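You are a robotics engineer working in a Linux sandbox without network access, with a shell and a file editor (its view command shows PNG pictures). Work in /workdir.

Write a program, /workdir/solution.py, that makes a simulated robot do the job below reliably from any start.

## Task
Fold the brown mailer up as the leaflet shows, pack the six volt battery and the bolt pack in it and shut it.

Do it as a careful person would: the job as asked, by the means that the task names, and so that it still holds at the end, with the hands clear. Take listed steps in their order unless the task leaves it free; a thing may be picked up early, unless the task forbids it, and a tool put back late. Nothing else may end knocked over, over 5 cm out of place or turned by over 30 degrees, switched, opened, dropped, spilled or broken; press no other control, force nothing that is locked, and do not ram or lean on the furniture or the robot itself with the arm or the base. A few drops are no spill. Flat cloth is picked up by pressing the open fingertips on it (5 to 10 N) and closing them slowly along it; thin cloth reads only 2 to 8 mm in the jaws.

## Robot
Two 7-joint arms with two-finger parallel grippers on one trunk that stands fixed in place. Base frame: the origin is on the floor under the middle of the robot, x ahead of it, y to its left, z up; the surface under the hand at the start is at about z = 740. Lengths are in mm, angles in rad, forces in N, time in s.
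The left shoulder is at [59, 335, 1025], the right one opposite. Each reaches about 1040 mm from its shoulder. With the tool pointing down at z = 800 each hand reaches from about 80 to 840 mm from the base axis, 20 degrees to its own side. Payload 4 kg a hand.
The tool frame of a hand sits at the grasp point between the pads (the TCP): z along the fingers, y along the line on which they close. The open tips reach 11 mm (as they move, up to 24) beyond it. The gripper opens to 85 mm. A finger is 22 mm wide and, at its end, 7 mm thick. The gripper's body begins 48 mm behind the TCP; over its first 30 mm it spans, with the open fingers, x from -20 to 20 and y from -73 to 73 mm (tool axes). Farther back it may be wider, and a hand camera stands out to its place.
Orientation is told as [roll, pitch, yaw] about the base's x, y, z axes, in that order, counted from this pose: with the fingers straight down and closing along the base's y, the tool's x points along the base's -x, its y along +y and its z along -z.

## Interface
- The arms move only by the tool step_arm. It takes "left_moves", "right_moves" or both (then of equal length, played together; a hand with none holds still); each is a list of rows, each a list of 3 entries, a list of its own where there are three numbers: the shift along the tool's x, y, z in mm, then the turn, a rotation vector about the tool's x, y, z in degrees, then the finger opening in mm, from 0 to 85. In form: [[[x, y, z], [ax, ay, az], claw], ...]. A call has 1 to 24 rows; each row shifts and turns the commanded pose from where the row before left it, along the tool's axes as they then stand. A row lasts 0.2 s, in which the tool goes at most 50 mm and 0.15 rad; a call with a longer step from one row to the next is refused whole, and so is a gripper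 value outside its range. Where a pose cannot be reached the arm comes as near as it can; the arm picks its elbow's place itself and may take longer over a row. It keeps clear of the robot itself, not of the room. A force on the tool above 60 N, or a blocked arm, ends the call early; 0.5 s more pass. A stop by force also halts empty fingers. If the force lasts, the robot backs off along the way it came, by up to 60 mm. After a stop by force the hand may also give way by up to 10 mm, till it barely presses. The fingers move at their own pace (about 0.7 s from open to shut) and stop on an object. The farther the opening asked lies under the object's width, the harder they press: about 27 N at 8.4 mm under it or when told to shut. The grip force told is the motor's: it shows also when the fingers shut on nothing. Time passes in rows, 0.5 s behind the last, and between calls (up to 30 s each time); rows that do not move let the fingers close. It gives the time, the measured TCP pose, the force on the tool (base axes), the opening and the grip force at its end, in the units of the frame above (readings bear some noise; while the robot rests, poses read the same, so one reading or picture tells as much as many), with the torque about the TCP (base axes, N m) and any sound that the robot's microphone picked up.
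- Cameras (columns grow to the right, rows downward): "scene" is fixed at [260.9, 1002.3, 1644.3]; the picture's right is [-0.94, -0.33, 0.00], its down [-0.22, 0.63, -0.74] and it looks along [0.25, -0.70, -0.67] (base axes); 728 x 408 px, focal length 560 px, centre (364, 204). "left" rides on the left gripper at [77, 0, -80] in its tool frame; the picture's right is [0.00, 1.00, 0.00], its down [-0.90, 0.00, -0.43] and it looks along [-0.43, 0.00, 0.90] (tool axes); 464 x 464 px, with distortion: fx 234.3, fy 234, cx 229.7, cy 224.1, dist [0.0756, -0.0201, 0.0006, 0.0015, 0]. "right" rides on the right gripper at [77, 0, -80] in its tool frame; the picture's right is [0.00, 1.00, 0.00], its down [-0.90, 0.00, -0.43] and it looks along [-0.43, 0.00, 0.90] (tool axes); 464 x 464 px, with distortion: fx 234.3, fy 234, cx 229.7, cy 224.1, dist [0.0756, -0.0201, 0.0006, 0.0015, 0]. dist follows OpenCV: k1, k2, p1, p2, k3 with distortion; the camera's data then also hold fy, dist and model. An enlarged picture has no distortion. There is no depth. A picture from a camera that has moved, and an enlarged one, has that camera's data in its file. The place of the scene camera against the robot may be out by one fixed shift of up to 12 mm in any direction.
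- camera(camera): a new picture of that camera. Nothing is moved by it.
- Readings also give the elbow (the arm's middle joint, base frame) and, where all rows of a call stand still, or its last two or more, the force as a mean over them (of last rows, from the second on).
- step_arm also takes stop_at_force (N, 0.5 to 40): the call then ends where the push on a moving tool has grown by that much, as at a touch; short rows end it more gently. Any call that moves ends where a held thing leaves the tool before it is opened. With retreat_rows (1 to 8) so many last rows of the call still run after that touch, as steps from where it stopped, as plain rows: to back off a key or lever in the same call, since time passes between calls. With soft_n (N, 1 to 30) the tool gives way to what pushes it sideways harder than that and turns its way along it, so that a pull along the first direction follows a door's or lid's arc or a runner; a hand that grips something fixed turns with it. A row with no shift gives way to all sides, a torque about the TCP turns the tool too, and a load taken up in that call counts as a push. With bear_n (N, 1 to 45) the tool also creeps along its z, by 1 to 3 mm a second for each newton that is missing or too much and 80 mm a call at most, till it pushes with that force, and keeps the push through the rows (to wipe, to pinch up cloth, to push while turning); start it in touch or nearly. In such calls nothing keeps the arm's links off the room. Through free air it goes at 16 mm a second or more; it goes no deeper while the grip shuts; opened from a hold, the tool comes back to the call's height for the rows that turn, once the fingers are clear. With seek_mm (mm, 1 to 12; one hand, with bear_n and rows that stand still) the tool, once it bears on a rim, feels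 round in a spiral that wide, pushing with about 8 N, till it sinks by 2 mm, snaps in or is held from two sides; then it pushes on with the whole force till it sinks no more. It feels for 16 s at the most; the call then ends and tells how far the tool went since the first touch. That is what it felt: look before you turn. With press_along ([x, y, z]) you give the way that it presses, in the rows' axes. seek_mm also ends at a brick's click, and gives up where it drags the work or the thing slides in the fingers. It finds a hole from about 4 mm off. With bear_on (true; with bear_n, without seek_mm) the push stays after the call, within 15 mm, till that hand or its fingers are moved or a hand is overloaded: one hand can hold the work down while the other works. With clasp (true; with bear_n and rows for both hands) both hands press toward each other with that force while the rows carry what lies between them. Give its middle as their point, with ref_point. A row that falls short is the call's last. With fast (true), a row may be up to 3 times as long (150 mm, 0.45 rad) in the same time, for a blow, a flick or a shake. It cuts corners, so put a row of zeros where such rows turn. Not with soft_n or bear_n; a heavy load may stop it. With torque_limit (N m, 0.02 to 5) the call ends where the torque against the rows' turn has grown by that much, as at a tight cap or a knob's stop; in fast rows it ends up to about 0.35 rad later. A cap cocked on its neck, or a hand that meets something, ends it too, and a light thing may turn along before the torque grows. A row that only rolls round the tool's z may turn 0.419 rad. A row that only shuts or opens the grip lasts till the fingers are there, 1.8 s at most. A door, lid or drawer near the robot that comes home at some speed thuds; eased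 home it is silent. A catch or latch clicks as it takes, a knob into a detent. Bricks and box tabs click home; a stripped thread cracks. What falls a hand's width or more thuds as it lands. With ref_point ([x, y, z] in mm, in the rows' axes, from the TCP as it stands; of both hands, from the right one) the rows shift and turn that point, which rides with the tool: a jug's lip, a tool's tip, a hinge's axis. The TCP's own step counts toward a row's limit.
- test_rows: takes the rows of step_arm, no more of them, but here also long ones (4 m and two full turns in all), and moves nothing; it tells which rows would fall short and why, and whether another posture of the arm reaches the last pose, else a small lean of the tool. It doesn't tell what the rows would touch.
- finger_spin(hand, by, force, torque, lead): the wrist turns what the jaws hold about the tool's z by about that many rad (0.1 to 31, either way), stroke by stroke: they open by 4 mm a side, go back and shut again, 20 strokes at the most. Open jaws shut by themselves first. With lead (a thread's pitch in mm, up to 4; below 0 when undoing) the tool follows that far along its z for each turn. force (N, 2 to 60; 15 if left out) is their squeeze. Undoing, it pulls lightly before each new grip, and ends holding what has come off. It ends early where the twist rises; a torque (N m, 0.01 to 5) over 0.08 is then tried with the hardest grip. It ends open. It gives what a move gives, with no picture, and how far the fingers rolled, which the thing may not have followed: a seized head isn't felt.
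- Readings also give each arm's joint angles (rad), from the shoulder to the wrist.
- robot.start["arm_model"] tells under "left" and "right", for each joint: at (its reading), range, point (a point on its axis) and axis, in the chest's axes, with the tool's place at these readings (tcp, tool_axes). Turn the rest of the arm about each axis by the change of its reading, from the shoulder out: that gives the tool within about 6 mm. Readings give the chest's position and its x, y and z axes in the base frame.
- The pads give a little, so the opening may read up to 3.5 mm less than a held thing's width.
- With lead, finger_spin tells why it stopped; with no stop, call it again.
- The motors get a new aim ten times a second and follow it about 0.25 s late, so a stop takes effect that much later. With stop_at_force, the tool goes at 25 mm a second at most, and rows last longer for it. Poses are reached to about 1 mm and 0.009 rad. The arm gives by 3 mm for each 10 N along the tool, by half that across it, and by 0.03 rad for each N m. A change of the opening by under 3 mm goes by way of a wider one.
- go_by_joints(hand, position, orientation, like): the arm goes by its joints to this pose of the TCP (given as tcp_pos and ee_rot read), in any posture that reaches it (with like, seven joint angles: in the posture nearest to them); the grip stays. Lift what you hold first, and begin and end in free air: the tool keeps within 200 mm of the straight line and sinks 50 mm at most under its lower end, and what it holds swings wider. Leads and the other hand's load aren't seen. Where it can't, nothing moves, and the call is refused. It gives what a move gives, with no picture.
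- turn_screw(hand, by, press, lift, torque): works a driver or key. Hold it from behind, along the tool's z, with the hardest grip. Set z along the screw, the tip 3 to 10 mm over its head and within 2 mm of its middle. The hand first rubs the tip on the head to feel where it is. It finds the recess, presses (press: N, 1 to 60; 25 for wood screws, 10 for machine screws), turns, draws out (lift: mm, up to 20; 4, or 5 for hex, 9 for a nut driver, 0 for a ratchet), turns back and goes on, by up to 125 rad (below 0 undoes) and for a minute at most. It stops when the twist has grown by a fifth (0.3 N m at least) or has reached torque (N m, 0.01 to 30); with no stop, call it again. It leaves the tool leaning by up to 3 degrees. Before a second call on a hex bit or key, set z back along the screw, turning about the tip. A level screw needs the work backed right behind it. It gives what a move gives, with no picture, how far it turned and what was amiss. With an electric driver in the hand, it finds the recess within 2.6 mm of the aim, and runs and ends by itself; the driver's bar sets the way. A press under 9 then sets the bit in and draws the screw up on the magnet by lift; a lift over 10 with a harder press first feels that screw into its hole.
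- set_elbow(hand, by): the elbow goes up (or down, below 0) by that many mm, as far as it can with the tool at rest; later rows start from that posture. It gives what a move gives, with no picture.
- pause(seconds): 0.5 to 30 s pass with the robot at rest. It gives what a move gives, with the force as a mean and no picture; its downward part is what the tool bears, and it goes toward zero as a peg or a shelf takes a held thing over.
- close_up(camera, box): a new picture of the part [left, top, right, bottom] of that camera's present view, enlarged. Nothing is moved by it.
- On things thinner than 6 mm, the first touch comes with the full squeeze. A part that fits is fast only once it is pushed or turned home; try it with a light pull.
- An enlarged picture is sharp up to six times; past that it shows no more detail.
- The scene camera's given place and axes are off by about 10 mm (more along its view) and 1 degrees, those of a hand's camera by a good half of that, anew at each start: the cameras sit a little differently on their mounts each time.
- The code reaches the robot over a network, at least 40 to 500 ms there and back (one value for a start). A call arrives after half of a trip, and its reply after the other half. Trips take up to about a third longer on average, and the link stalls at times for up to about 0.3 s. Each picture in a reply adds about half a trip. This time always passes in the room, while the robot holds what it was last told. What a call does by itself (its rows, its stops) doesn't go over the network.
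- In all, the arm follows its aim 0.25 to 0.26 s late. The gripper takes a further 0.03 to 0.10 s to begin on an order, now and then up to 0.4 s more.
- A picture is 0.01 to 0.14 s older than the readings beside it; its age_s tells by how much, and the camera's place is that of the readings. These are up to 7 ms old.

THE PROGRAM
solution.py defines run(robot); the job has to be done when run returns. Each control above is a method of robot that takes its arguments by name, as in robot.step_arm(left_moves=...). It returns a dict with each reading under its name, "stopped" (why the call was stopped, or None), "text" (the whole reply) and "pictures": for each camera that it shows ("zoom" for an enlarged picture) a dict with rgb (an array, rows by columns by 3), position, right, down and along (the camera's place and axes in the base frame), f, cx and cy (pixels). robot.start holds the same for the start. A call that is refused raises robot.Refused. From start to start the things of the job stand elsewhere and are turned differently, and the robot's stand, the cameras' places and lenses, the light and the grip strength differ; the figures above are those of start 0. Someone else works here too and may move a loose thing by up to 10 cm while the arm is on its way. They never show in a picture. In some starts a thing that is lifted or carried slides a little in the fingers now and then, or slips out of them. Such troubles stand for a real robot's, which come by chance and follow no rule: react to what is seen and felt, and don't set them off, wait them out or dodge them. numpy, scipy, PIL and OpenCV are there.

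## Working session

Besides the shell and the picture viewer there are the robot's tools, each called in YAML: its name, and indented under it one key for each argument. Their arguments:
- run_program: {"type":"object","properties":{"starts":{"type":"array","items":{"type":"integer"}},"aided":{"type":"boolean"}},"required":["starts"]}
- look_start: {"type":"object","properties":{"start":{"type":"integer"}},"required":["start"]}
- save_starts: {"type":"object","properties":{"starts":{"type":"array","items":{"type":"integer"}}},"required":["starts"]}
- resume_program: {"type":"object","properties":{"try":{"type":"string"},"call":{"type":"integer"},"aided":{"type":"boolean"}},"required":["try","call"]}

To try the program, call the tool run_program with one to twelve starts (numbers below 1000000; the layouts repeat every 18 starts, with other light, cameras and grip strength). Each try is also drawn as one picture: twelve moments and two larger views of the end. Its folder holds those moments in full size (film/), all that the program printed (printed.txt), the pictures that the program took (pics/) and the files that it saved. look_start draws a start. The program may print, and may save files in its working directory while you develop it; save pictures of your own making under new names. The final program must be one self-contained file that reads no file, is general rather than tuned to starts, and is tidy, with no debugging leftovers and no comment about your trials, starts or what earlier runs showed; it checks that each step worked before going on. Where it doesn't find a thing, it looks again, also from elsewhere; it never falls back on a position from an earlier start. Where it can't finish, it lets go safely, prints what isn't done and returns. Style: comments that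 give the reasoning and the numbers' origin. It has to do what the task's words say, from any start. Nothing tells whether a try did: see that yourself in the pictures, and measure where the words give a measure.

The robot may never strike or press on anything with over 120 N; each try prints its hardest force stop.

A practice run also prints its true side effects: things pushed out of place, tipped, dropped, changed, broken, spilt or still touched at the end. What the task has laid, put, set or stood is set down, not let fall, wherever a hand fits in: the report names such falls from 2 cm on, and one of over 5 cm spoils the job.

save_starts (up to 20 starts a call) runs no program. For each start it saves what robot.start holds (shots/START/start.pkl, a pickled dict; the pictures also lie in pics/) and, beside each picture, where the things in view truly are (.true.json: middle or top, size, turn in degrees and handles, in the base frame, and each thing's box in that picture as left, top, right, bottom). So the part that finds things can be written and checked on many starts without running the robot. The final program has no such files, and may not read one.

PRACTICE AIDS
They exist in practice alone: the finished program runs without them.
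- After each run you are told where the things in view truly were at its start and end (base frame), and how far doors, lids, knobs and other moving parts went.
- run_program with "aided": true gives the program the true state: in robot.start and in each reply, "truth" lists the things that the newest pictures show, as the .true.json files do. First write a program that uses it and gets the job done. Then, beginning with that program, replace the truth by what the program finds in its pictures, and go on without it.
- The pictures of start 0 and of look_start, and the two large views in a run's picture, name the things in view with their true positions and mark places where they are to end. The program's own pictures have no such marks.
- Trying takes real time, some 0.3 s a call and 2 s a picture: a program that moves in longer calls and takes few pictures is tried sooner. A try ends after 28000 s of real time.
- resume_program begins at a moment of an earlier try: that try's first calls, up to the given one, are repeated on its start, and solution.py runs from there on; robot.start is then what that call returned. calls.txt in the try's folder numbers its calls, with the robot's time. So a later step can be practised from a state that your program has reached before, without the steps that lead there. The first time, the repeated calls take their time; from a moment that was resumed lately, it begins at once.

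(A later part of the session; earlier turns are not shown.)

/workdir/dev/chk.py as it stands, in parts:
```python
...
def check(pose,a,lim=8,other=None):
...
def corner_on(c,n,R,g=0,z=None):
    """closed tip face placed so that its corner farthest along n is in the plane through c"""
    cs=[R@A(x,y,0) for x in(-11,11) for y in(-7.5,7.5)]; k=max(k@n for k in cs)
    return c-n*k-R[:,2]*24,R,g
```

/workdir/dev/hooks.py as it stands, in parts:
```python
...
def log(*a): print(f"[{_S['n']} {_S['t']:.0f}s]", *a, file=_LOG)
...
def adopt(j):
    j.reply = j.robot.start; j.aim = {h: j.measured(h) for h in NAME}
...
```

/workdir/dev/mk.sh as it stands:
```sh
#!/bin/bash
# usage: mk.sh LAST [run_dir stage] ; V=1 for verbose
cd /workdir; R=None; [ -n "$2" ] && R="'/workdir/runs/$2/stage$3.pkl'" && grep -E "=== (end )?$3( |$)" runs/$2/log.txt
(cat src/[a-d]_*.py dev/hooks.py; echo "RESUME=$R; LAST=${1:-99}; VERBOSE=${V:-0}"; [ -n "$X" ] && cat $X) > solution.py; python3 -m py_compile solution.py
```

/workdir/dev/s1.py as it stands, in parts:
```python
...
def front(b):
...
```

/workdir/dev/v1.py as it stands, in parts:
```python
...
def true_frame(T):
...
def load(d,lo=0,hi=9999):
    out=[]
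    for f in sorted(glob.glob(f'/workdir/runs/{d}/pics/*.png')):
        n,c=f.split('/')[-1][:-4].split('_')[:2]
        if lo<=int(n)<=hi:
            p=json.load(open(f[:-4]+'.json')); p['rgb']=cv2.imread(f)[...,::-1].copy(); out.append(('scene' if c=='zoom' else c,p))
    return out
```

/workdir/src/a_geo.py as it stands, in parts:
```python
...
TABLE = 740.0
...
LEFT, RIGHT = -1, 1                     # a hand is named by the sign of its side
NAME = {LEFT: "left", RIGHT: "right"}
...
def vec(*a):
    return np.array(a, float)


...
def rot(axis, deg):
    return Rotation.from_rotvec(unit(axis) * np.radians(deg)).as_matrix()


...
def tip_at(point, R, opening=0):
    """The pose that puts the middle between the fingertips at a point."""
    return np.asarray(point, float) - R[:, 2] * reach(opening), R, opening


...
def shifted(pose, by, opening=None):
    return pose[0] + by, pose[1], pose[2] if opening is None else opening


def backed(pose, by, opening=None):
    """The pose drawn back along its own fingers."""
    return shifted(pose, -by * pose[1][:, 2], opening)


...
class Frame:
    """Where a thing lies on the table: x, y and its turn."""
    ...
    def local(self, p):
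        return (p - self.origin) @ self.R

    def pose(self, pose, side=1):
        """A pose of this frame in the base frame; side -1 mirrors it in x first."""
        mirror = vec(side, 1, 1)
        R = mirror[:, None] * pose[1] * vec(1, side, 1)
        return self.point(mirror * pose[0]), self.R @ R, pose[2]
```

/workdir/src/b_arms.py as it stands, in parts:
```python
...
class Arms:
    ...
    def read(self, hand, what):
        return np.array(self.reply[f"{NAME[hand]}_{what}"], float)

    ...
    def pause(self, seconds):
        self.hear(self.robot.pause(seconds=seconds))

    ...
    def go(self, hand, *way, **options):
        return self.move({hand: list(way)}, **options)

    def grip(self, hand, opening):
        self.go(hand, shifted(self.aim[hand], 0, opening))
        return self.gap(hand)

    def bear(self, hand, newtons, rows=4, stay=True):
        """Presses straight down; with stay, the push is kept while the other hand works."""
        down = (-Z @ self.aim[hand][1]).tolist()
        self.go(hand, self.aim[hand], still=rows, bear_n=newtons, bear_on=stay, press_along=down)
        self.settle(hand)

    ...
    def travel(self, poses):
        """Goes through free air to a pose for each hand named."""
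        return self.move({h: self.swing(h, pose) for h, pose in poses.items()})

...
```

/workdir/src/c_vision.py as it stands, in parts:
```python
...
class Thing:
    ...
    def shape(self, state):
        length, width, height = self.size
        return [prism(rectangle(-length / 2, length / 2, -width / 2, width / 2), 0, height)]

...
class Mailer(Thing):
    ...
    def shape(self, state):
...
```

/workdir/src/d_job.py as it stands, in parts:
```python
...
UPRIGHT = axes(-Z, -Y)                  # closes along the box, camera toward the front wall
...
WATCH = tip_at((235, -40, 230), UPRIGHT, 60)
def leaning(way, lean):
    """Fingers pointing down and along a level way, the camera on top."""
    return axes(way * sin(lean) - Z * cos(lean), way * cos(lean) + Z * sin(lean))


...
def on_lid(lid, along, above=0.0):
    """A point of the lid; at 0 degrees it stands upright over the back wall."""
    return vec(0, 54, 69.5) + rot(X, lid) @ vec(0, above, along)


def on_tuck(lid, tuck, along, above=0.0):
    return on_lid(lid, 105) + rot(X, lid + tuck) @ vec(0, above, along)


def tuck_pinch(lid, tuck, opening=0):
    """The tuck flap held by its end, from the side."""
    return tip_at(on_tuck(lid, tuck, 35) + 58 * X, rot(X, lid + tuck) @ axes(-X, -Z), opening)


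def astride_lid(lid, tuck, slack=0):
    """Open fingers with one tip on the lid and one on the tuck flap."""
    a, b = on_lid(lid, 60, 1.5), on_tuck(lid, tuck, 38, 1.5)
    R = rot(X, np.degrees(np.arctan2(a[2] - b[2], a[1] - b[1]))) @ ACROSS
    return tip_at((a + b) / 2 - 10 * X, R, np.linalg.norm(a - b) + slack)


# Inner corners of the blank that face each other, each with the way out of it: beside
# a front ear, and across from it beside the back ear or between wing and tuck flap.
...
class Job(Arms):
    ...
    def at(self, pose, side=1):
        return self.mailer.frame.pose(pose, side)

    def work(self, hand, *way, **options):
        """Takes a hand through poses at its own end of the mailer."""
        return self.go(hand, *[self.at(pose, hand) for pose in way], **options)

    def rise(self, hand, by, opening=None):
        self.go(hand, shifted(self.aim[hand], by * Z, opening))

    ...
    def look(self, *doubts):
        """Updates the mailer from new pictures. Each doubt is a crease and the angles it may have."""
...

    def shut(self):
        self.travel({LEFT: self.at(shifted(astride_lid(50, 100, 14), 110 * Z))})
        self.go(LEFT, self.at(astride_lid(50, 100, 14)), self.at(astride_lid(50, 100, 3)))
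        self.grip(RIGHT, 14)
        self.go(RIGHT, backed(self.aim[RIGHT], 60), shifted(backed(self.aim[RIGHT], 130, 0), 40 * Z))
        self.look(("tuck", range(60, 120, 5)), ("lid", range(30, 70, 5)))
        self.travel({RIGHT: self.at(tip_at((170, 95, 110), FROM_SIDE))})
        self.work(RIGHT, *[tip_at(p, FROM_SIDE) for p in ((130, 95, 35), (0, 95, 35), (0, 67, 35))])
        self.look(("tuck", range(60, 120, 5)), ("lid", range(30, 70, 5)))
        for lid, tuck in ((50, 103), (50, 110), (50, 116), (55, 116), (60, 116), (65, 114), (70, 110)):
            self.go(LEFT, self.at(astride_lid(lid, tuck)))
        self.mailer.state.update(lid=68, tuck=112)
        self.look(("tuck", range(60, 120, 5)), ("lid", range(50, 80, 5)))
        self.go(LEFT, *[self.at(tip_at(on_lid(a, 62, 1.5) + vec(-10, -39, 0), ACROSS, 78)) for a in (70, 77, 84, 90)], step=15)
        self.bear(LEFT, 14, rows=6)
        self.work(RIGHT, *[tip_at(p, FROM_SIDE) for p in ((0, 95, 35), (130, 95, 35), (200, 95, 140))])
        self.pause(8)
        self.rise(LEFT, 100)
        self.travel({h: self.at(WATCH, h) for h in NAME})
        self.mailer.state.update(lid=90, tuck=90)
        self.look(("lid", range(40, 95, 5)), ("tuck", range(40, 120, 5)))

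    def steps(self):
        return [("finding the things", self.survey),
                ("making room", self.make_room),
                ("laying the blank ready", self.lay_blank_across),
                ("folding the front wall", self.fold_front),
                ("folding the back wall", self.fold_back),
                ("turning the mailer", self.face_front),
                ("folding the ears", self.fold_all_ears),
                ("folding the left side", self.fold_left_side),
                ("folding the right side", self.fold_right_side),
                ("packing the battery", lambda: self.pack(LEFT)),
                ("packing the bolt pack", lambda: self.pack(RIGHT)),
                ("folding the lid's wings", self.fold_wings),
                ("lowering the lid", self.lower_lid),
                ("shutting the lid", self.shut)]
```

```bash
cd /workdir; for s in 4 5; do sed -n '/=== 12/,$p' runs/037_start$s/log.txt | sed -E 's/ (l|r)(fe|be|o|t|i)=[0-9/-]+//g' | cut -c1-200; done
```

```text
[320 609s] === 12 lowering the lid
[321 617s]     r F[ 1.  -0.1  0.6] g45.4
[322 621s]     r F[-0.7  0.6  1. ] g45.4
[323 623s]     r F[1.2 0.3 0. ] g45.4
[324 624s]     r F[-0.1  2.7  0.2] g2.9
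[325 629s]     r F[-0.5  2.8  0.3] g3.2
[326 631s]     l F[-0.2  0.2 -0.5] g40.0
[327 632s]     l F[0.2 0.4 0.7] g40.0
[328 635s]     l F[-0.3  1.   0.1] g59.9
[331 635s] look lower_lid mf0.000 u0.2 c0.3 [489.5   2.8 -88.2] err[-0.5  0.5  0. ] tilt1 F=85/87 B=92/91 lid=2/3 tuck=95/91 lw=103/93 rw=92/92
[332 639s]     r F[ 0.8 -0.3  0.7] g3.2
[335 639s] look lower_lid mf0.000 u0.2 c0.3 [494.6  -0.8 -89.3] err[-1.4 -0.8 -0.5] tilt2 F=86/87 B=92/91 lid=50/50 tuck=91/92 lw=103/93 rw=92/92
[335 639s] === 13 shutting the lid
[336 644s]     l F[-0.5 -0.6 -0.3] g70.0
[337 645s]     l F[-2.1  0.   6. ] g59.8
[338 646s]     r F[ 1.  -0.3 -1.7] g14.0
[339 648s]     r F[ 1.   0.3 -0.6] g0.0
[342 648s] look shut mf0.000 u0.2 c0.4 [501.4  -2.7 -90.6] err[-0.6  0.6 -0. ] tilt0 F=89/87 B=91/91 lid=56/55 tuck=82/80 lw=102/93 rw=92/92
[343 655s]     r F[-0.1 -0.4 -0.1] g0.0
[344 657s]     r F[ 3.3 -1.2  0.3] g0.0
[347 657s] look shut mf0.000 u0.2 c0.4 [500.4  -1.2 -94.2] err[-0.3  0.8 -0.1] tilt0 F=88/87 B=91/91 lid=56/55 tuck=83/82 lw=101/93 rw=92/92
[348 659s]     l F[-3.5 -0.3  1.2] g54.9
[349 661s]     l F[-3.7 -0.2  2.7] g51.5
[350 662s]     l F[-3.3  1.1  2.3] g47.9
[351 663s]     l F[-3.4  0.5  1.7] g47.9
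[352 664s]     l F[-2.5  0.7  1.8] g47.9
[353 665s]     l F[-2.1  0.   2.5] g47.9
[354 667s]     l F[-2.   0.   2.1] g50.9
[357 667s] look shut mf0.001 u0.2 c0.4 [500.9  -0.1 -95.4] err[-0.4  0.9  0.3] tilt0 F=87/86 B=91/91 lid=72/71 tuck=117/104 lw=101/93 rw=92/92
[358 671s]     l F[ 0.2 -0.3  3.8] g78.4
[359 673s]     l F[ 4.2 -0.1  9.1] g80.0
[360 676s]     r F[-0.6  0.6 -0.1] g0.0
[362 687s]     l F[-0.6  0.1 -0.3] g78.5
[363 690s]     l F[0.2 0.5 0.9] g60.5 r F[ 0.3 -0.7 -0.9] g59.9
[366 690s] look shut mf0.000 u0.2 c0.4 [484.4   4.1 -94.3] err[-0.6  1.1 -0.1] tilt0 F=86 B=91 lid=107 tuck=78 lw=101/93 rw=92/92
[366 690s] === end 14
[323 496s] === 12 lowering the lid
[324 503s]     r F[-0.1  1.   0.6] g44.8
[325 506s]     r F[-1.  -0.9  0.2] g44.8
[326 508s]     r F[ 0.3 -1.4 -0.3] g44.8
[327 510s]     r F[-0.5  0.6  1.9] g2.9
[328 514s]     r F[-3.1 -4.8  4.8] g3.3
[329 515s]     l F[-0.5  0.  -0.2] g40.7
[330 516s]     l F[ 0.4 -0.2  0.3] g40.7
[331 518s]     l F[ 0.3 -0.7 -0.4] g60.3
[334 518s] look lower_lid mf0.000 u0.2 c0.5 [432.5   7.1 -89.8] err[-0.5  1.3 -0.3] tilt0 F=89/88 B=90/88 tuck=95/95 lw=94/93 rw=97/97
[335 522s]     r F[ 1.1 -0.4  0.1] g3.1
[338 522s] look lower_lid mf0.000 u0.2 c0.4 [436.    9.4 -89.3] err[-1.   1.1  0.1] tilt1 F=89/88 B=91/91 lid=48/48 tuck=94/95 lw=94/93 rw=97/96
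[338 522s] === 13 shutting the lid
[339 526s]     l F[-0.6 -0.9 -0.1] g70.4
[340 528s]     l F[-0.1 -0.4  0.7] g59.6
[341 528s]     r F[1.1 0.  0. ] g13.8
[342 530s]     r F[ 0.8  0.8 -0.4] g0.0
[345 530s] look shut mf0.000 u0.1 c0.4 [440.7  11.  -87.8] err[-1.3  1.  -0.1] tilt0 F=89/88 B=90/91 lid=51/50 tuck=85/84 lw=94/93 rw=97/97
[346 535s]     r F[-0.7  0.3  0. ] g0.0
[347 536s]     r F[0.4 0.6 1. ] g0.0
[350 536s] look shut mf0.000 u0.2 c0.5 [439.5  13.9 -91.3] err[-0.3  0.8 -0.1] tilt0 F=89/88 B=91/91 lid=50/49 tuck=87/87 lw=94/93 rw=97/97
[351 539s]     l F[-2.2 -2.5  1.5] g55.6
[352 540s]     l F[-3.3 -1.5  2.2] g51.5
[353 541s]     l F[-1.5 -1.3  2.7] g46.4
[354 542s]     l F[-1.5 -0.2  2.9] g48.2
[355 543s]     l F[-2.9 -0.9  2.4] g48.2
[356 544s]     l F[1.2 0.3 1.9] g50.7
[357 545s]     l F[1.6 1.  3.8] g52.3
[360 545s] look shut mf0.000 u0.2 c0.4 [439.1  15.9 -92.2] err[0.1 1.6 0.2] tilt0 F=89/87 B=91/91 lid=65/65 tuck=115/109 lw=94/93 rw=97/96
[361 548s]     l F[2.  1.1 7.2] g80.2
[362 550s]     l F[ 5.1 -0.3 12.9] g82.0
[363 553s]     r F[-0.4  1.2  0.2] g0.0
[365 562s] STOP go rise in row 2 (left hand): the held thing left the tool; the comman
[365 562s]     l F[0.7 0.4 2.9] g83.9
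[366 564s]     l F[-0.2 -1.  -0.1] g78.4
[367 566s]     l F[-0.4  0.3 -1. ] g60.3 r F[ 0.2 -0.1 -1.1] g60.6
[370 566s] look shut mf0.000 u0.2 c0.4 [422.1  19.9 -92. ] err[-0.9  1.2 -0.3] tilt0 F=89 B=92 lid=51 tuck=65 lw=94/93 rw=97/96
[370 566s] === end 14
```

```bash
cd /workdir; ls runs/037_start5/*.jpg | tail -8; python3 - <<'E'
import cv2,glob,numpy as np
f=sorted(glob.glob('runs/037_start5/look*.jpg'))[-3:]
ims=[cv2.imread(x) for x in f]
ims=[cv2.resize(i,(1500,int(i.shape[0]*1500/i.shape[1]))) for i in ims]
cv2.imwrite('tmp/a.png',np.vstack(ims))
E
```

```text
runs/037_start5/look315.jpg
runs/037_start5/look323.jpg
runs/037_start5/look334.jpg
runs/037_start5/look338.jpg
runs/037_start5/look345.jpg
runs/037_start5/look350.jpg
runs/037_start5/look360.jpg
runs/037_start5/look370.jpg
```

View /workdir/tmp/a.png

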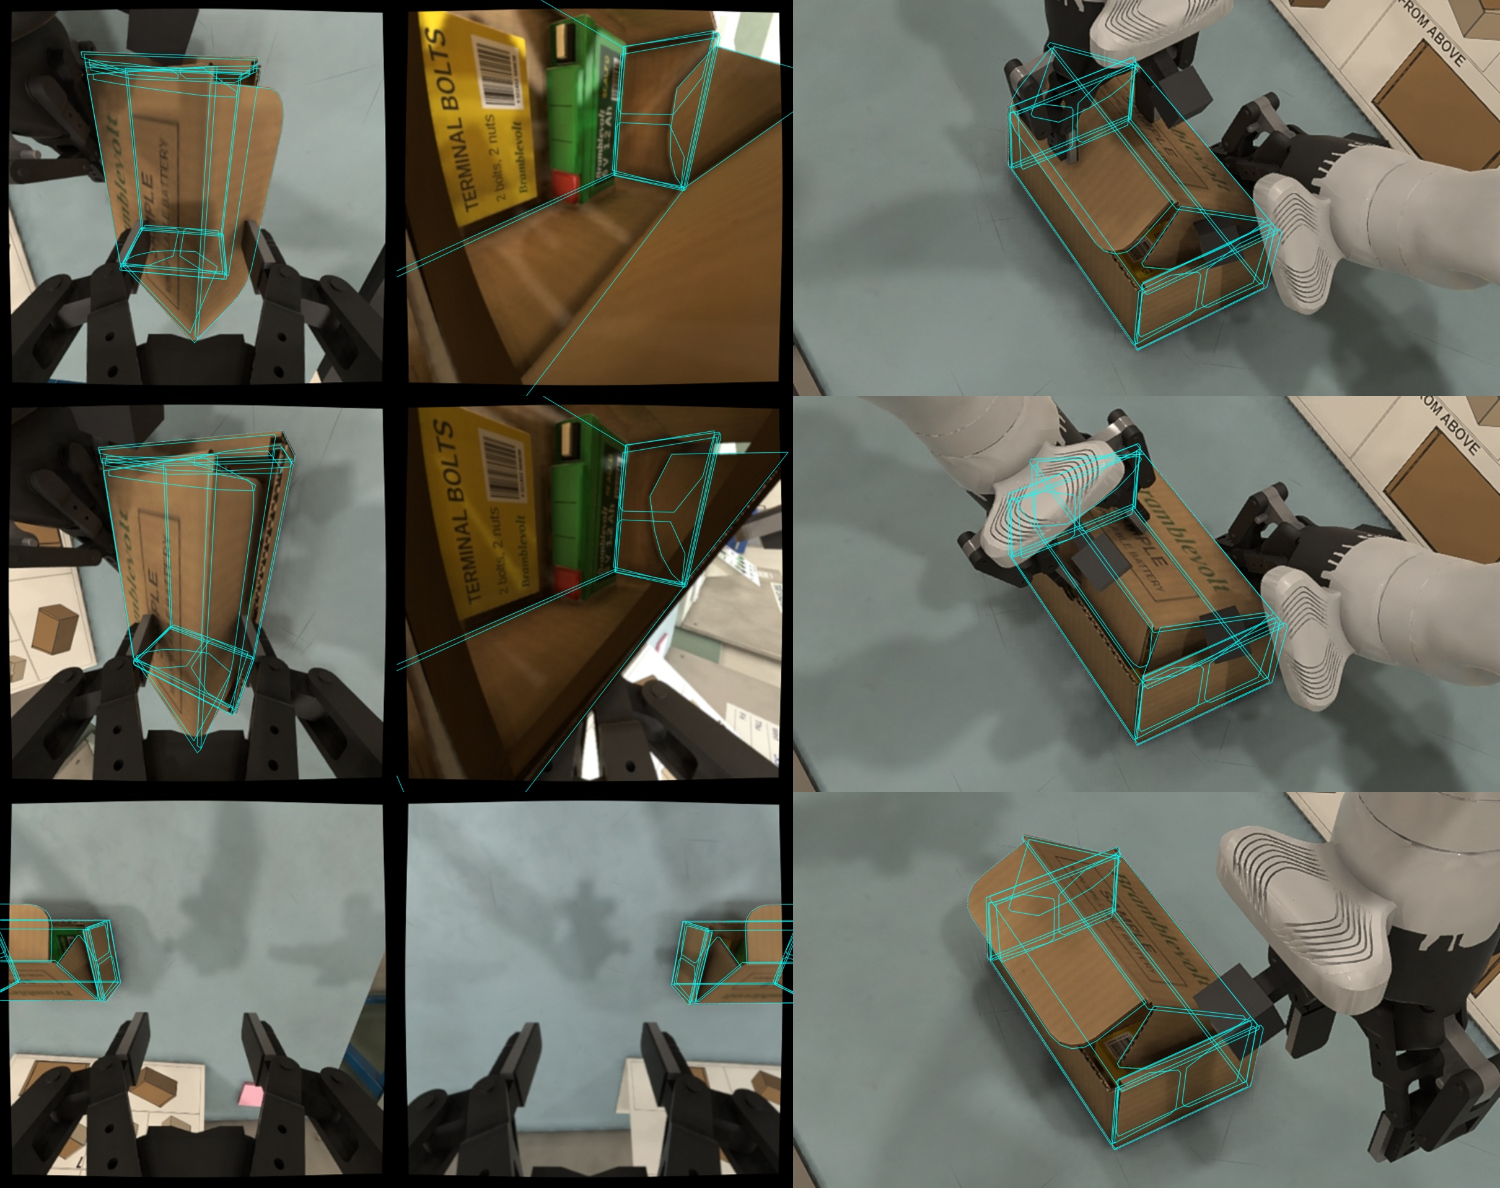

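```bash
cd /workdir; ls runs/037_start5/pics | tail -12; for s in 4 5; do sed -n '/=== 9/,/=== 12/p' runs/037_start$s/log.txt | sed -E 's/ (l|r)(fe|be|o|t|i)=[0-9/-]+//g' | grep -v '     [lr] F' | cut -c1-200; done; cat shots/5/pics/000_scene.true.json | python3 -c "
import json,sys
for t in json.load(sys.stdin)['things']:
    if 'mailer ' not in t['name'] or 'inside' in t['name']: print(t)"
```

```text
399_left.json
399_left.png
400_right.json
400_right.png
401_zoom.json
401_zoom.png
410_left.json
410_left.png
411_right.json
411_right.png
412_zoom.json
412_zoom.png
[240 482s] === 9 packing the battery
[243 488s] find battery [598.8 428.   19.7] [-2.2 -1.  -0.3]
[252 499s] look pack mf0.000 u0.2 c0.3 [471.5   6.5 -89.3] err[-1.5  1.3  0.2] tilt0 F=89/89 B=87/87
[253 499s] slip 2.227241158015831 1.3353730390773997
[255 508s] STOP go work in row 4 (left hand): the force on the tool changed by as much
[255 508s] at [-27.4   9.1   9.9]
[258 510s] packed [-26.7  10.3   0. ] 0.23472889498970487
[262 513s] look pack mf0.000 u0.2 c0.4 [479.6   5.9 -89.7] err[-0.7  0.9 -0.1] tilt0 F=88 B=87
[262 513s] === 10 packing the bolt pack
[265 519s] find bolt pack [ 590.3 -407.3   -7.1] [-0.7  0.7 -0.1]
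[274 530s] look pack mf0.000 u0.2 c0.4 [479.6   6.2 -89.7] err[-0.4  1.2 -0.1] tilt0 F=88/89 B=87/87
[275 530s] slip 0.826095809781977 0.23837193227951683
[277 538s] STOP go work in row 4 (right hand): the force on the tool changed by as muc
[277 538s] at [39.7  3.9 16.2]
[280 541s] packed [41.3  4.7  0. ] 0.0
[284 544s] look pack mf0.000 u0.2 c0.4 [479.6   5.9 -89.7] err[-0.7  0.9 -0.1] tilt0 F=88 B=87
[284 544s] === 11 folding the lid's wings
[291 553s] look fold_wing mf0.000 u0.2 c0.4 [479.    5.5 -89.8] err[-1.1  0.9 -0.3] tilt0 F=90/89 B=86/87 lw=3
[299 573s] look fold_wing mf0.000 u0.2 c0.3 [481.2   6.3 -89.9] err[-1.   0.7 -0. ] tilt0 F=90/89 B=91/91 lw=101
[305 580s] look fold_wings mf0.000 u0.2 c0.3 [481.5   6.3 -89.7] err[-0.9  0.7  0.2] tilt0 F=88 B=92 lw=102/93
[312 590s] look fold_wing mf0.002 u0.2 c0.3 [481.8   7.9 -88.2] err[-3.2  1.   0.6] tilt0 F=86/87 B=90/91 lw=102/93
[320 609s] look fold_wing mf0.002 u0.2 c0.3 [483.2   6.2 -88.3] err[-2.8  1.   0.6] tilt0 F=85/87 B=90/91 lw=102/93 rw=94
[320 609s] === 12 lowering the lid
[243 398s] === 9 packing the battery
[246 401s] find battery [417.3 424.8  19.3] [ 1.3 -0.2 -0.7]
[255 410s] look pack mf0.000 u0.2 c0.3 [428.4   2.8 -90.2] err[-0.6  0.9 -0.2] tilt0 F=92/89 B=87/87
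[256 410s] slip 1.2003549983552375 -0.08993904794728669
[258 417s] STOP go work in row 4 (left hand): the force on the tool changed by as much
[258 417s] at [-24.1   5.2  11. ]
[261 419s] packed [-22.7   3.9   0. ] 0.16452173913043477
[265 421s] look pack mf0.000 u0.3 c0.2 [428.5   3.  -90.2] err[-0.5  1.  -0.2] tilt0 F=92 B=87
[265 421s] === 10 packing the bolt pack
[268 424s] find bolt pack [ 529.8 -423.9  159.9] [-1.2  1.1 -0.1]
[277 432s] look pack mf0.000 u0.2 c0.4 [428.3   2.5 -90.4] err[-0.7  0.5 -0.4] tilt0 F=92/89 B=87/87
[278 432s] slip 1.929192920897921 0.3645057345662395
[280 439s] STOP go work in row 4 (right hand): the force on the tool changed by as muc
[280 439s] at [43.7  3.1 13.4]
[283 442s] packed [43.1  4.   0. ] 0.0077002053388090345
[287 444s] look pack mf0.000 u0.4 c0.3 [428.6   3.  -90.1] err[-0.4  1.  -0.1] tilt0 F=92 B=87
[287 444s] === 11 folding the lid's wings
[294 451s] look fold_wing mf0.000 u0.2 c0.4 [428.3   3.8 -90. ] err[-0.8  1.2  0.1] tilt0 F=92/89 B=86/87
[302 467s] look fold_wing mf0.000 u0.2 c0.4 [428.6   4.6 -89.8] err[-1.4  1.5  0.2] tilt0 F=92/89 B=90/91 lw=98
[308 473s] look fold_wings mf0.000 u0.3 c0.3 [429.1   4.7 -90. ] err[-0.9  1.3 -0. ] tilt0 F=92 B=92 lw=94/93
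[315 480s] look fold_wing mf0.000 u0.3 c0.3 [429.3   5.7 -90. ] err[0.1 1.5 0. ] tilt0 F=92/89 B=91/91 lw=94/93
[323 496s] look fold_wing mf0.000 u0.2 c0.5 [429.8   5.3 -90.1] err[-0.2  1.4 -0.1] tilt0 F=92/89 B=93/91 lid=-3/-1 lw=94/93 rw=92
[323 496s] === 12 lowering the lid
{'name': 'brown mailer', 'centre': [347.0, 9.0, 741.0], 'size': [186.0, 108.0, 3.0], 'yaw': -78.0, 'tilt': 0, 'foot_top_z': [740.0, 743.0], 'box': [319, 242, 441, 347]}
{'name': 'six volt battery', 'centre': [414.0, 269.0, 752.0], 'size': [97.0, 50.0, 24.0], 'yaw': -146.0, 'tilt': 0, 'foot_top_z': [740.0, 764.0], 'box': [320, 159, 364, 203]}
{'name': 'brown mailer inside', 'top': [351.0, 10.0, 743.0], 'size': [142.0, 81.0], 'yaw': -78.0}
{'name': 'bolt pack', 'centre': [533.0, -317.0, 749.0], 'size': [66.0, 40.0, 18.0], 'yaw': 25.0, 'tilt': 0, 'foot_top_z': [740.0, 758.0]}
{'name': 'leaflet', 'centre': [764.0, 44.0, 873.0], 'size': [420.0, 193.0, 265.0], 'yaw': -97.0, 'tilt': 0, 'foot_top_z': [740.0, 1005.0], 'box': [458, 14, 630, 288]}
```

View /workdir/runs/037_start5/look315.jpg

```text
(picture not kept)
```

```bash
cd /workdir; cat > tmp/c.py <<'E'
import sys; sys.path.insert(0,'/workdir/dev')
import chk
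exec(''.join(open(f'/workdir/src/{n}.py').read() for n in('a_geo','b_arms','c_vision','d_job')))
np.set_printoptions(precision=1,suppress=True)
I=Frame(0,0,0)
def loc(p,s=1):
    q=I.pose(p,s); return q[0]-TABLE*Z,q[1],q[2]
base=dict(F=90,B=90,lfe=90,rfe=90,lbe=90,rbe=90,low=90,row=90,lwt=90,rwt=90,liw=90,riw=90,llw=92,rlw=92)
def lidpose(lid):
    return corner_on(on_lid(lid,75,1.5)+30*X, rot(X,lid)@-Y, rot(Y,20)@UPRIGHT)
def tuckpose(lid,t,r,lean=55,az=25):
    way=rot(Z,az)@Y
    n=rot(X,lid+t)@-Y; al=rot(X,lid+t)@Z; R=leaning(way,lean)
    corners=[R[:,0]*11*i+R[:,1]*7.5*j for i in(-1,1) for j in(-1,1)]
    lead=max(corners,key=lambda c:c@n)
    return tip_at(on_tuck(lid,t,r,1.5)+15*X-lead,R)
for lid,t,r in((52,30,45),(52,50,45),(52,70,45),(52,90,45),(52,105,45),(52,114,45),(57,114,44),(62,114,36),(67,112,28),(72,108,20)):
    a=dict(base,lid=lid,tuck=t); L=loc(lidpose(lid),-1); R=loc(tuckpose(lid,t,r))
    print(lid,t,R[0]+24*R[1][:,2],on_tuck(lid,t,61),'| R',chk.check(R,a,8,L),'| L',chk.check(L,a,8))
print(chk.check(loc(lidpose(50),-1),dict(base,lid=50,tuck=96),8,loc(tuck_pinch(50,96))))
print(chk.check(loc(lidpose(90),-1),dict(base,lid=90,tuck=90),8))
E
python3 tmp/c.py
```

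```text
52 30 [ 19.1 -64.2 150.9] [  0.  -89.1 142.6] | R pad+/tuck=0.4 pad-/tuck=0.0 other=55 | L pad+/lid=0.0 pad-/lid=2.0
52 50 [  5.5 -70.5 135.3] [  0.  -88.4 121.5] | R pad+/tuck=0.0 pad-/tuck=0.7 other=44 | L pad+/lid=0.0 pad-/lid=2.0
52 70 [  5.5 -65.2 120.6] [  0.  -80.5 101.8] | R pad+/tuck=0.0 pad-/tuck=1.7 other=47 | L pad+/lid=0.0 pad-/lid=2.0
52 90 [  5.5 -55.1 108.6] [  0.  -66.3  86.1] | R pad+/tuck=0.0 pad-/tuck=2.5 other=48 | L pad+/lid=0.0 pad-/lid=2.0
52 105 [ 10.9 -56.6  84.3] [  0.  -52.6  78. ] | R pad+/F=6.8 pad+/tuck=0.0 pad-/tuck=2.9 other=55 | L pad+/lid=0.0 pad-/lid=2.0
52 114 [ 10.9 -50.   81.9] [  0.  -43.5  75. ] | R pad+/F=3.3 pad-/F=3.3 pad+/tuck=0.0 pad-/tuck=3.1 other=53 | L pad+/lid=0.0 pad-/lid=2.0
57 114 [ 10.9 -51.3  74.5] [  0.  -43.6  66.4] | R pad+/F=0.0 pad-/F=0.1 pad+/tuck=0.0 pad-/tuck=3.1 other=51 | L pad+/lid=0.0 pad-/lid=2.2
62 114 [ 10.9 -51.6  74. ] [  0.  -43.   57.9] | R pad+/F=0.0 pad-/F=0.0 pad+/tuck=0.0 pad-/tuck=3.2 other=46 | L pad+/lid=0.0 pad-/lid=2.3
67 112 [ 10.9 -53.6  73.6] [  0.  -43.7  49.5] | R pad+/F=0.0 pad-/F=0.9 pad+/tuck=0.0 pad-/tuck=3.2 other=43 | L pad+/lid=0.0 pad-/lid=2.4
72 108 [ 10.9 -56.3  73. ] [  0.  -45.9  40.9] | R pad+/F=0.4 pad-/F=2.5 pad+/tuck=0.0 pad-/tuck=3.2 other=42 | L pad+/lid=0.0 pad-/lid=2.4
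pad+/lid=0.0 pad-/lid=2.0 other=86
pad+/lid=0.0 pad-/lid=2.6
```

```bash
cd /workdir; cat >> tmp/c.py <<'E'
print()
def on(point,n,R):
    lead=max([R[:,0]*11*i+R[:,1]*7.5*j for i in(-1,1) for j in(-1,1)],key=lambda c:c@n)
    return tip_at(point-lead,R)
for fr,out in((35,15),(40,10)):
  RT=rot(X,fr)@rot(Y,out)@UPRIGHT
  def tp(t,r=43): return corner_on(on_tuck(52,t,r,1.5)+10*X,rot(X,52+t)@-Y,RT)
  for lid,t in((52,30),(52,60),(52,90),(52,114),(60,112),(68,114)):
    a=dict(base,lid=lid,tuck=t); L=loc(lidpose(lid),-1); R=loc(tp(t if lid==52 else 114,40))
    print(lid,t,R[0]+24*R[1][:,2],on_tuck(lid,t,61),'| R',chk.check(R,a,12,L))
E
python3 tmp/c.py | tail -12
```

```text
52 30 [ 10.  -66.9 150.1] [  0.  -89.1 142.6] | R pad+/tuck=1.4 pad-/tuck=0.0 other=32
52 60 [ 10.  -68.  124.6] [  0.  -85.3 111.3] | R pad+/tuck=1.9 pad-/tuck=0.0 other=29
52 90 [ 10.  -58.6 106.7] [  0.  -66.3  86.1] | R pad+/tuck=1.9 pad-/tuck=0.0 other=29
52 114 [ 10.  -48.3  97.8] [  0.  -43.5  75. ] | R pad+/tuck=1.5 pad-/tuck=0.0 other=31
60 112 [ 10.  -48.3  97.8] [  0.  -45.4  61.6] | R pad+/lid=10.8 pad-/lid=10.8 pad+/tuck=0.0 pad-/tuck=0.0 other=25
68 114 [ 10.  -48.3  97.8] [  0.  -41.2  47.9] | R pad+/lid=0.0 pad-/lid=0.0 pad+/tuck=0.0 pad-/tuck=0.0 other=20
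52 30 [ 10.  -66.9 150.2] [  0.  -89.1 142.6] | R pad+/tuck=0.9 pad-/tuck=0.0 other=27
52 60 [ 10.  -68.2 124.9] [  0.  -85.3 111.3] | R pad+/tuck=1.2 pad-/tuck=0.0 other=30
52 90 [ 10.  -57.4 105.8] [  0.  -66.3  86.1] | R pad+/tuck=1.3 pad-/tuck=0.0 other=32
52 114 [ 10.  -47.2  97.5] [  0.  -43.5  75. ] | R pad+/tuck=1.1 pad-/tuck=0.0 other=34
60 112 [ 10.  -47.2  97.5] [  0.  -45.4  61.6] | R pad+/lid=11.2 pad-/lid=11.2 pad+/tuck=0.0 pad-/tuck=0.0 other=24
68 114 [ 10.  -47.2  97.5] [  0.  -41.2  47.9] | R pad+/lid=0.0 pad-/lid=0.0 pad+/tuck=0.0 pad-/tuck=0.0 other=17
```

```bash
cd /workdir; python3 - <<'E'
s=open('src/d_job.py').read()
a=s.index('def astride_lid'); b=s.index('# Inner corners of the blank')
s=s[:a]+'''def behind_lid(lid):
    """Shut fingers on the lid's outer face, leaning out of the other hand's way."""
    return corner_on(on_lid(lid, 75, 1.5) + 40 * X, rot(X, lid) @ -Y, rot(Y, 30) @ UPRIGHT)


def behind_tuck(lid, tuck, along):
    """Shut fingers on the tuck flap's outer face, from the front."""
    R = rot(X, 35) @ rot(Y, 15) @ UPRIGHT
    return corner_on(on_tuck(lid, tuck, along, 1.5) + 10 * X, rot(X, lid + tuck) @ -Y, R)


'''+s[b:]
a=s.index('    def shut(self):'); b=s.index('    def steps(self):')
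s=s[:a]+'''    def shut(self):
        self.travel({LEFT: self.at(backed(behind_lid(50), 70), LEFT)})
        self.work(LEFT, behind_lid(50))
        self.grip(RIGHT, 14)
        self.go(RIGHT, backed(self.aim[RIGHT], 60), shifted(backed(self.aim[RIGHT], 130, 0), 40 * Z))
        self.travel({RIGHT: self.at(shifted(behind_tuck(52, 30, 40), vec(60, -20, 40)))})
        self.work(LEFT, behind_lid(52))
        self.mailer.state.update(lid=52, tuck=60)
        self.look(("tuck", range(30, 100, 5)), ("lid", range(40, 65, 5)))
        self.work(RIGHT, *[behind_tuck(52, t, r) for t, r in ((30, 40), (50, 40), (70, 42), (85, 44), (100, 48), (113, 51))], step=12)
        self.mailer.state.update(tuck=112)
        self.look(("tuck", range(80, 125, 5)), ("lid", range(40, 65, 5)))
        self.work(LEFT, *[behind_lid(a) for a in (56, 60, 64, 68)], step=8)
        self.go(RIGHT, backed(self.aim[RIGHT], 50))
        self.mailer.state.update(lid=68, tuck=105)
        self.look(("tuck", range(80, 125, 5)), ("lid", range(55, 80, 5)))
        for a in (73, 78, 82, 86, 90):
            self.work(LEFT, behind_lid(a), step=8)
        self.bear(LEFT, 10, rows=6)
        self.pause(3)
        self.rise(LEFT, 5)
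        self.rise(LEFT, 100)
        self.travel({h: self.at(WATCH, h) for h in NAME})
        self.mailer.state.update(lid=90, tuck=90)
        self.look(("lid", range(40, 95, 5)), ("tuck", range(40, 120, 5)))

'''+s[b:]
open('src/d_job.py','w').write(s)
E
cat > dev/x.py <<'E'
TRACE=['lid','tuck',('wing',-1),('wing',1),'front','back']
_ll=Job.lower_lid
def ll(j):
    adopt(j); j.aim[LEFT]=j.aim[LEFT][:2]+(0,)
    T={}
    for c in ('right','scene'): T.update({x['name']:x for x in j.robot.camera(camera=c)['truth']})
    F=Frame(*true_frame(T)); log({k:(F.local(np.array(T[k]['centre'])),T[k]['yaw'],T[k]['tilt']) for k in ('six volt battery','bolt pack') if k in T})
    j.look(); _ll(j)
Job.lower_lid=ll
E
V=2 X=dev/x.py dev/mk.sh 14 037_start5 12
```

```text
[323 496s] === 12 lowering the lid
```

resume_program:
  try: "037_start5"
  call: 323
  aided: true

```text
start 5: the program ran to its end; ended at 508 s after 42 calls; force stops 2, the hardest at 77 N; side effects: none; picture: runs/039_start5/film.png
truly, at the start (base frame, mm): brown mailer middle [347.0, 9.0, 741.0], turned -78.0 degrees; six volt battery middle [414.0, 269.0, 752.0], turned -146.0 degrees; brown mailer inside top [351.0, 10.0, 743.0], turned -78.0 degrees; bolt pack middle [533.0, -317.0, 749.0], turned 25.0 degrees; brown mailer left lid wing middle [496.0, 149.0, 741.0], turned to 0.0 degrees (shut 90.0, open 0.0); brown mailer left back ear middle [408.0, 138.0, 741.0], turned to 0.0 degrees (shut 90.0, open 0.0); brown mailer lid middle [518.0, 44.0, 741.0], turned to -0.0 degrees (shut 90.0, open 0.0); brown mailer tuck flap middle [599.0, 61.0, 741.0], turned to -0.0 degrees (shut 90.0, open 0.0); brown mailer left wall top middle [313.0, 170.0, 741.0], turned to 0.0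 degrees (shut 90.0, open 0.0); brown mailer back wall middle [433.0, 27.0, 741.0], turned to -0.0 degrees (shut 90.0, open 0.0); brown mailer left outer wall middle [321.0, 134.0, 741.0], turned to -0.0 degrees (shut 90.0, open 0.0); brown mailer left inner wall middle [306.0, 206.0, 741.0], turned to 0.0 degrees (shut 90.0, open 0.0); brown mailer right inner wall middle [388.0, -189.0, 741.0], turned to 0.0 degrees (shut 90.0, open 0.0); brown mailer right wall top middle [381.0, -153.0, 741.0], turned to 0.0 degrees (shut 90.0, open 0.0); brown mailer right back ear middle [455.0, -85.0, 741.0], turned to 0.0 degrees (shut 90.0, open 0.0); leaflet middle [764.0, 44.0, 873.0], turned -97.0 degrees
truly, at the end (base frame, mm): brown mailer middle [442.0, 63.0, 741.0], turned -86.0 degrees; six volt battery middle [416.0, 425.0, 752.0], turned -160.0 degrees; brown mailer inside top [446.0, 63.0, 743.0], turned -86.0 degrees; brown mailer right lid wing middle [537.0, -38.0, 857.0], turned to 0.0 degrees (shut 90.0, open 0.0); brown mailer tuck flap middle [553.0, 70.0, 936.0], turned to -0.0 degrees (shut 90.0, open 0.0); brown mailer lid middle [529.0, 69.0, 857.0], turned to -1.0 degrees (shut 90.0, open 0.0); brown mailer right back ear middle [520.0, -44.0, 771.0], turned to -20.4 degrees (shut 90.0, open 0.0); brown mailer back wall middle [505.0, 67.0, 774.0], turned to 74.2 degrees (shut 90.0, open 0.0); leaflet middle [764.0, 44.0, 873.0], turned -97.0 degrees; brown mailer left front ear middle [364.0, 171.0, 770.0], turned to -9.0 degrees (shut 90.0, open 0.0); brown mailer left lid wing middle [522.0, 176.0, 857.0], turned to 0.1 degrees (shut 90.0, open 0.0); brown mailer right front ear middle [403.0, -33.0, 781.0], turned to 83.4 degrees (shut 90.0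, open 0.0); brown mailer right outer wall middle [451.0, -64.0, 742.0], turned to 0.1 degrees (shut 90.0, open 0.0); brown mailer right wall top middle [453.0, -102.0, 742.0], turned to -0.1 degrees (shut 90.0, open 0.0); brown mailer right inner wall middle [456.0, -138.0, 742.0], turned to -0.1 degrees (shut 90.0, open 0.0); brown mailer left wall top middle [431.0, 227.0, 742.0], turned to -0.2 degrees (shut 90.0, open 0.0)
truly, parts that move: brown mailer left lid wing turns from 90 (shut) to 0 (open) degrees: 0 at the start, 0 to 0.1 on the way, 0.1 at the end; brown mailer left back ear turns from 90 (shut) to 0 (open) degrees: 0 at the start, -43.1 to 0.1 on the way, -17.9 at the end; brown mailer lid turns from 90 (shut) to 0 (open) degrees: -0 at the start, -1.2 to 7.7 on the way, -1 at the end; brown mailer tuck flap turns from 90 (shut) to 0 (open) degrees: -0 at the start, -0 to 0.2 on the way, -0 at the end; brown mailer left wall top turns from 90 (shut) to 0 (open) degrees: 0 at the start, -0.9 to 6.8 on the way, -0.2 at the end; brown mailer back wall turns from 90 (shut) to 0 (open) degrees: -0 at the start, -0.4 to 151.8 on the way, 74.2 at the end; brown mailer left outer wall turns from 90 (shut) to 0 (open) degrees: -0 at the start, -0.7 to 0.7 on the way, 0 at the end; brown mailer left inner wall turns from 90 (shut) to 0 (open) degrees: 0 at the start, 0 to 7.6 on the way, 1 at the end
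FAILED lowering the lid Failed('the mailer does not look as it should')
```

```bash
cd /workdir; cat > dev/lg.sh <<'E'
#!/bin/bash
# lg.sh run [from-regex] : trimmed log
sed -n "/${2:-===}/,\$p" /workdir/runs/$1*/log.txt | sed -E 's/ (l|r)(fe|be)=[0-9/-]+//g; s/ (l|r)(o|t|i)=(8[4-9]|9[0-5])(\/(8[4-9]|9[0-5]))?//g; s/ +/ /g; s/ c[0-9.]+ / /' | cut -c1-${3:-200}
E
chmod +x dev/lg.sh; dev/lg.sh 039
```

```text
[323 496s] === 12 lowering the lid
[325 496s] {'six volt battery': (array([-360.5, -13.6, 12. ]), -160.0, 0), 'bolt pack': (array([490.4, 87.8, 9. ]), 160.0, 0)}
[328 496s] look ll mf0.026 u6.4 [484. 69.9 -48.9] err[48.2 5.1 40.1] tilt0 F=93/66 B=93/79 lw=96/0 rw=91/0/0/-0/-0
[329 494s] TEXT lower_lid stops so far: 2, the hardest at 77 N
[332 494s] r F[-0.4 -0.6 -0.6] g44.9 tip[123.9 7.8 191. ] lid=-1 tuck=0 lw=0 rw=0 B=74 [439.1 63.7 -87.7] t6
[333 497s] TEXT lower_lid stops so far: 2, the hardest at 77 N
[336 497s] r F[-1.2 0.4 -0.5] g44.9 tip[127.1 13.2 192.7] lid=-1 tuck=0 lw=0 rw=0 B=73 [442.2 62.8 -86. ] t6
[337 498s] TEXT work stops so far: 2, the hardest at 77 N
[340 498s] r F[-0.5 0.1 0.1] g44.9 tip[124.9 13.3 192.8] lid=-1 tuck=0 lw=0 rw=0 B=73 [442.2 63.1 -85.9] t6
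[341 499s] TEXT grip stops so far: 2, the hardest at 77 N
[344 499s] r F[-0.2 -0.7 -0.1] g0.2 tip[123. 13.2 191.3] lid=-1 tuck=-0 lw=0 rw=0 B=74 [441.9 63.1 -86. ] t0
[345 500s] TEXT work stops so far: 2, the hardest at 77 N
[348 500s] r F[-0.1 0.2 0. ] g0.2 tip[120.8 12.8 191.5] lid=-1 tuck=-0 lw=0 rw=0 B=74 [441.9 63.1 -86. ] t0
[349 501s] TEXT work stops so far: 2, the hardest at 77 N
[352 501s] r F[ 0.7 0. -0.8] g0.2 tip[122.5 12.3 190.9] lid=-1 tuck=-0 lw=0 rw=0 B=74 [441.9 63.1 -86. ] t0
[353 503s] TEXT grip stops so far: 2, the hardest at 77 N
[356 503s] l F[-0.4 -0.7 0.4] g39.8 tip[-328.7 41. 212.9] lid=-1 tuck=-0 lw=0 rw=0 B=74 [441.9 63.1 -86. ] t0
[357 504s] TEXT let_go stops so far: 2, the hardest at 77 N
[358 504s] l F[0.1 0.6 1. ] g39.8 tip[-339.8 -12.5 298.6] lid=-1 tuck=-0 lw=0 rw=0 F=66 B=74 [441.9 63. -86. ] t0
[359 507s] TEXT watch stops so far: 2, the hardest at 77 N
[362 507s] l F[0.4 0.4 0.8] g60.0 tip[-234.3 -38.3 227.4] lid=-1 tuck=-0 lw=0 rw=0 B=74 [441.9 63.1 -86. ] t0
[365 507s] look lower_lid mf0.119 u2.9 [433.4 101.7 -59.9] err[-8.5 38.6 26.1] tilt0 F=93 B=96/74 tuck=60/-0 lw=94/0/-0 rw=91/0/0/-0/-0
[365 507s] FAILED lowering the lid Failed('the mailer does not look as it should') 
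```

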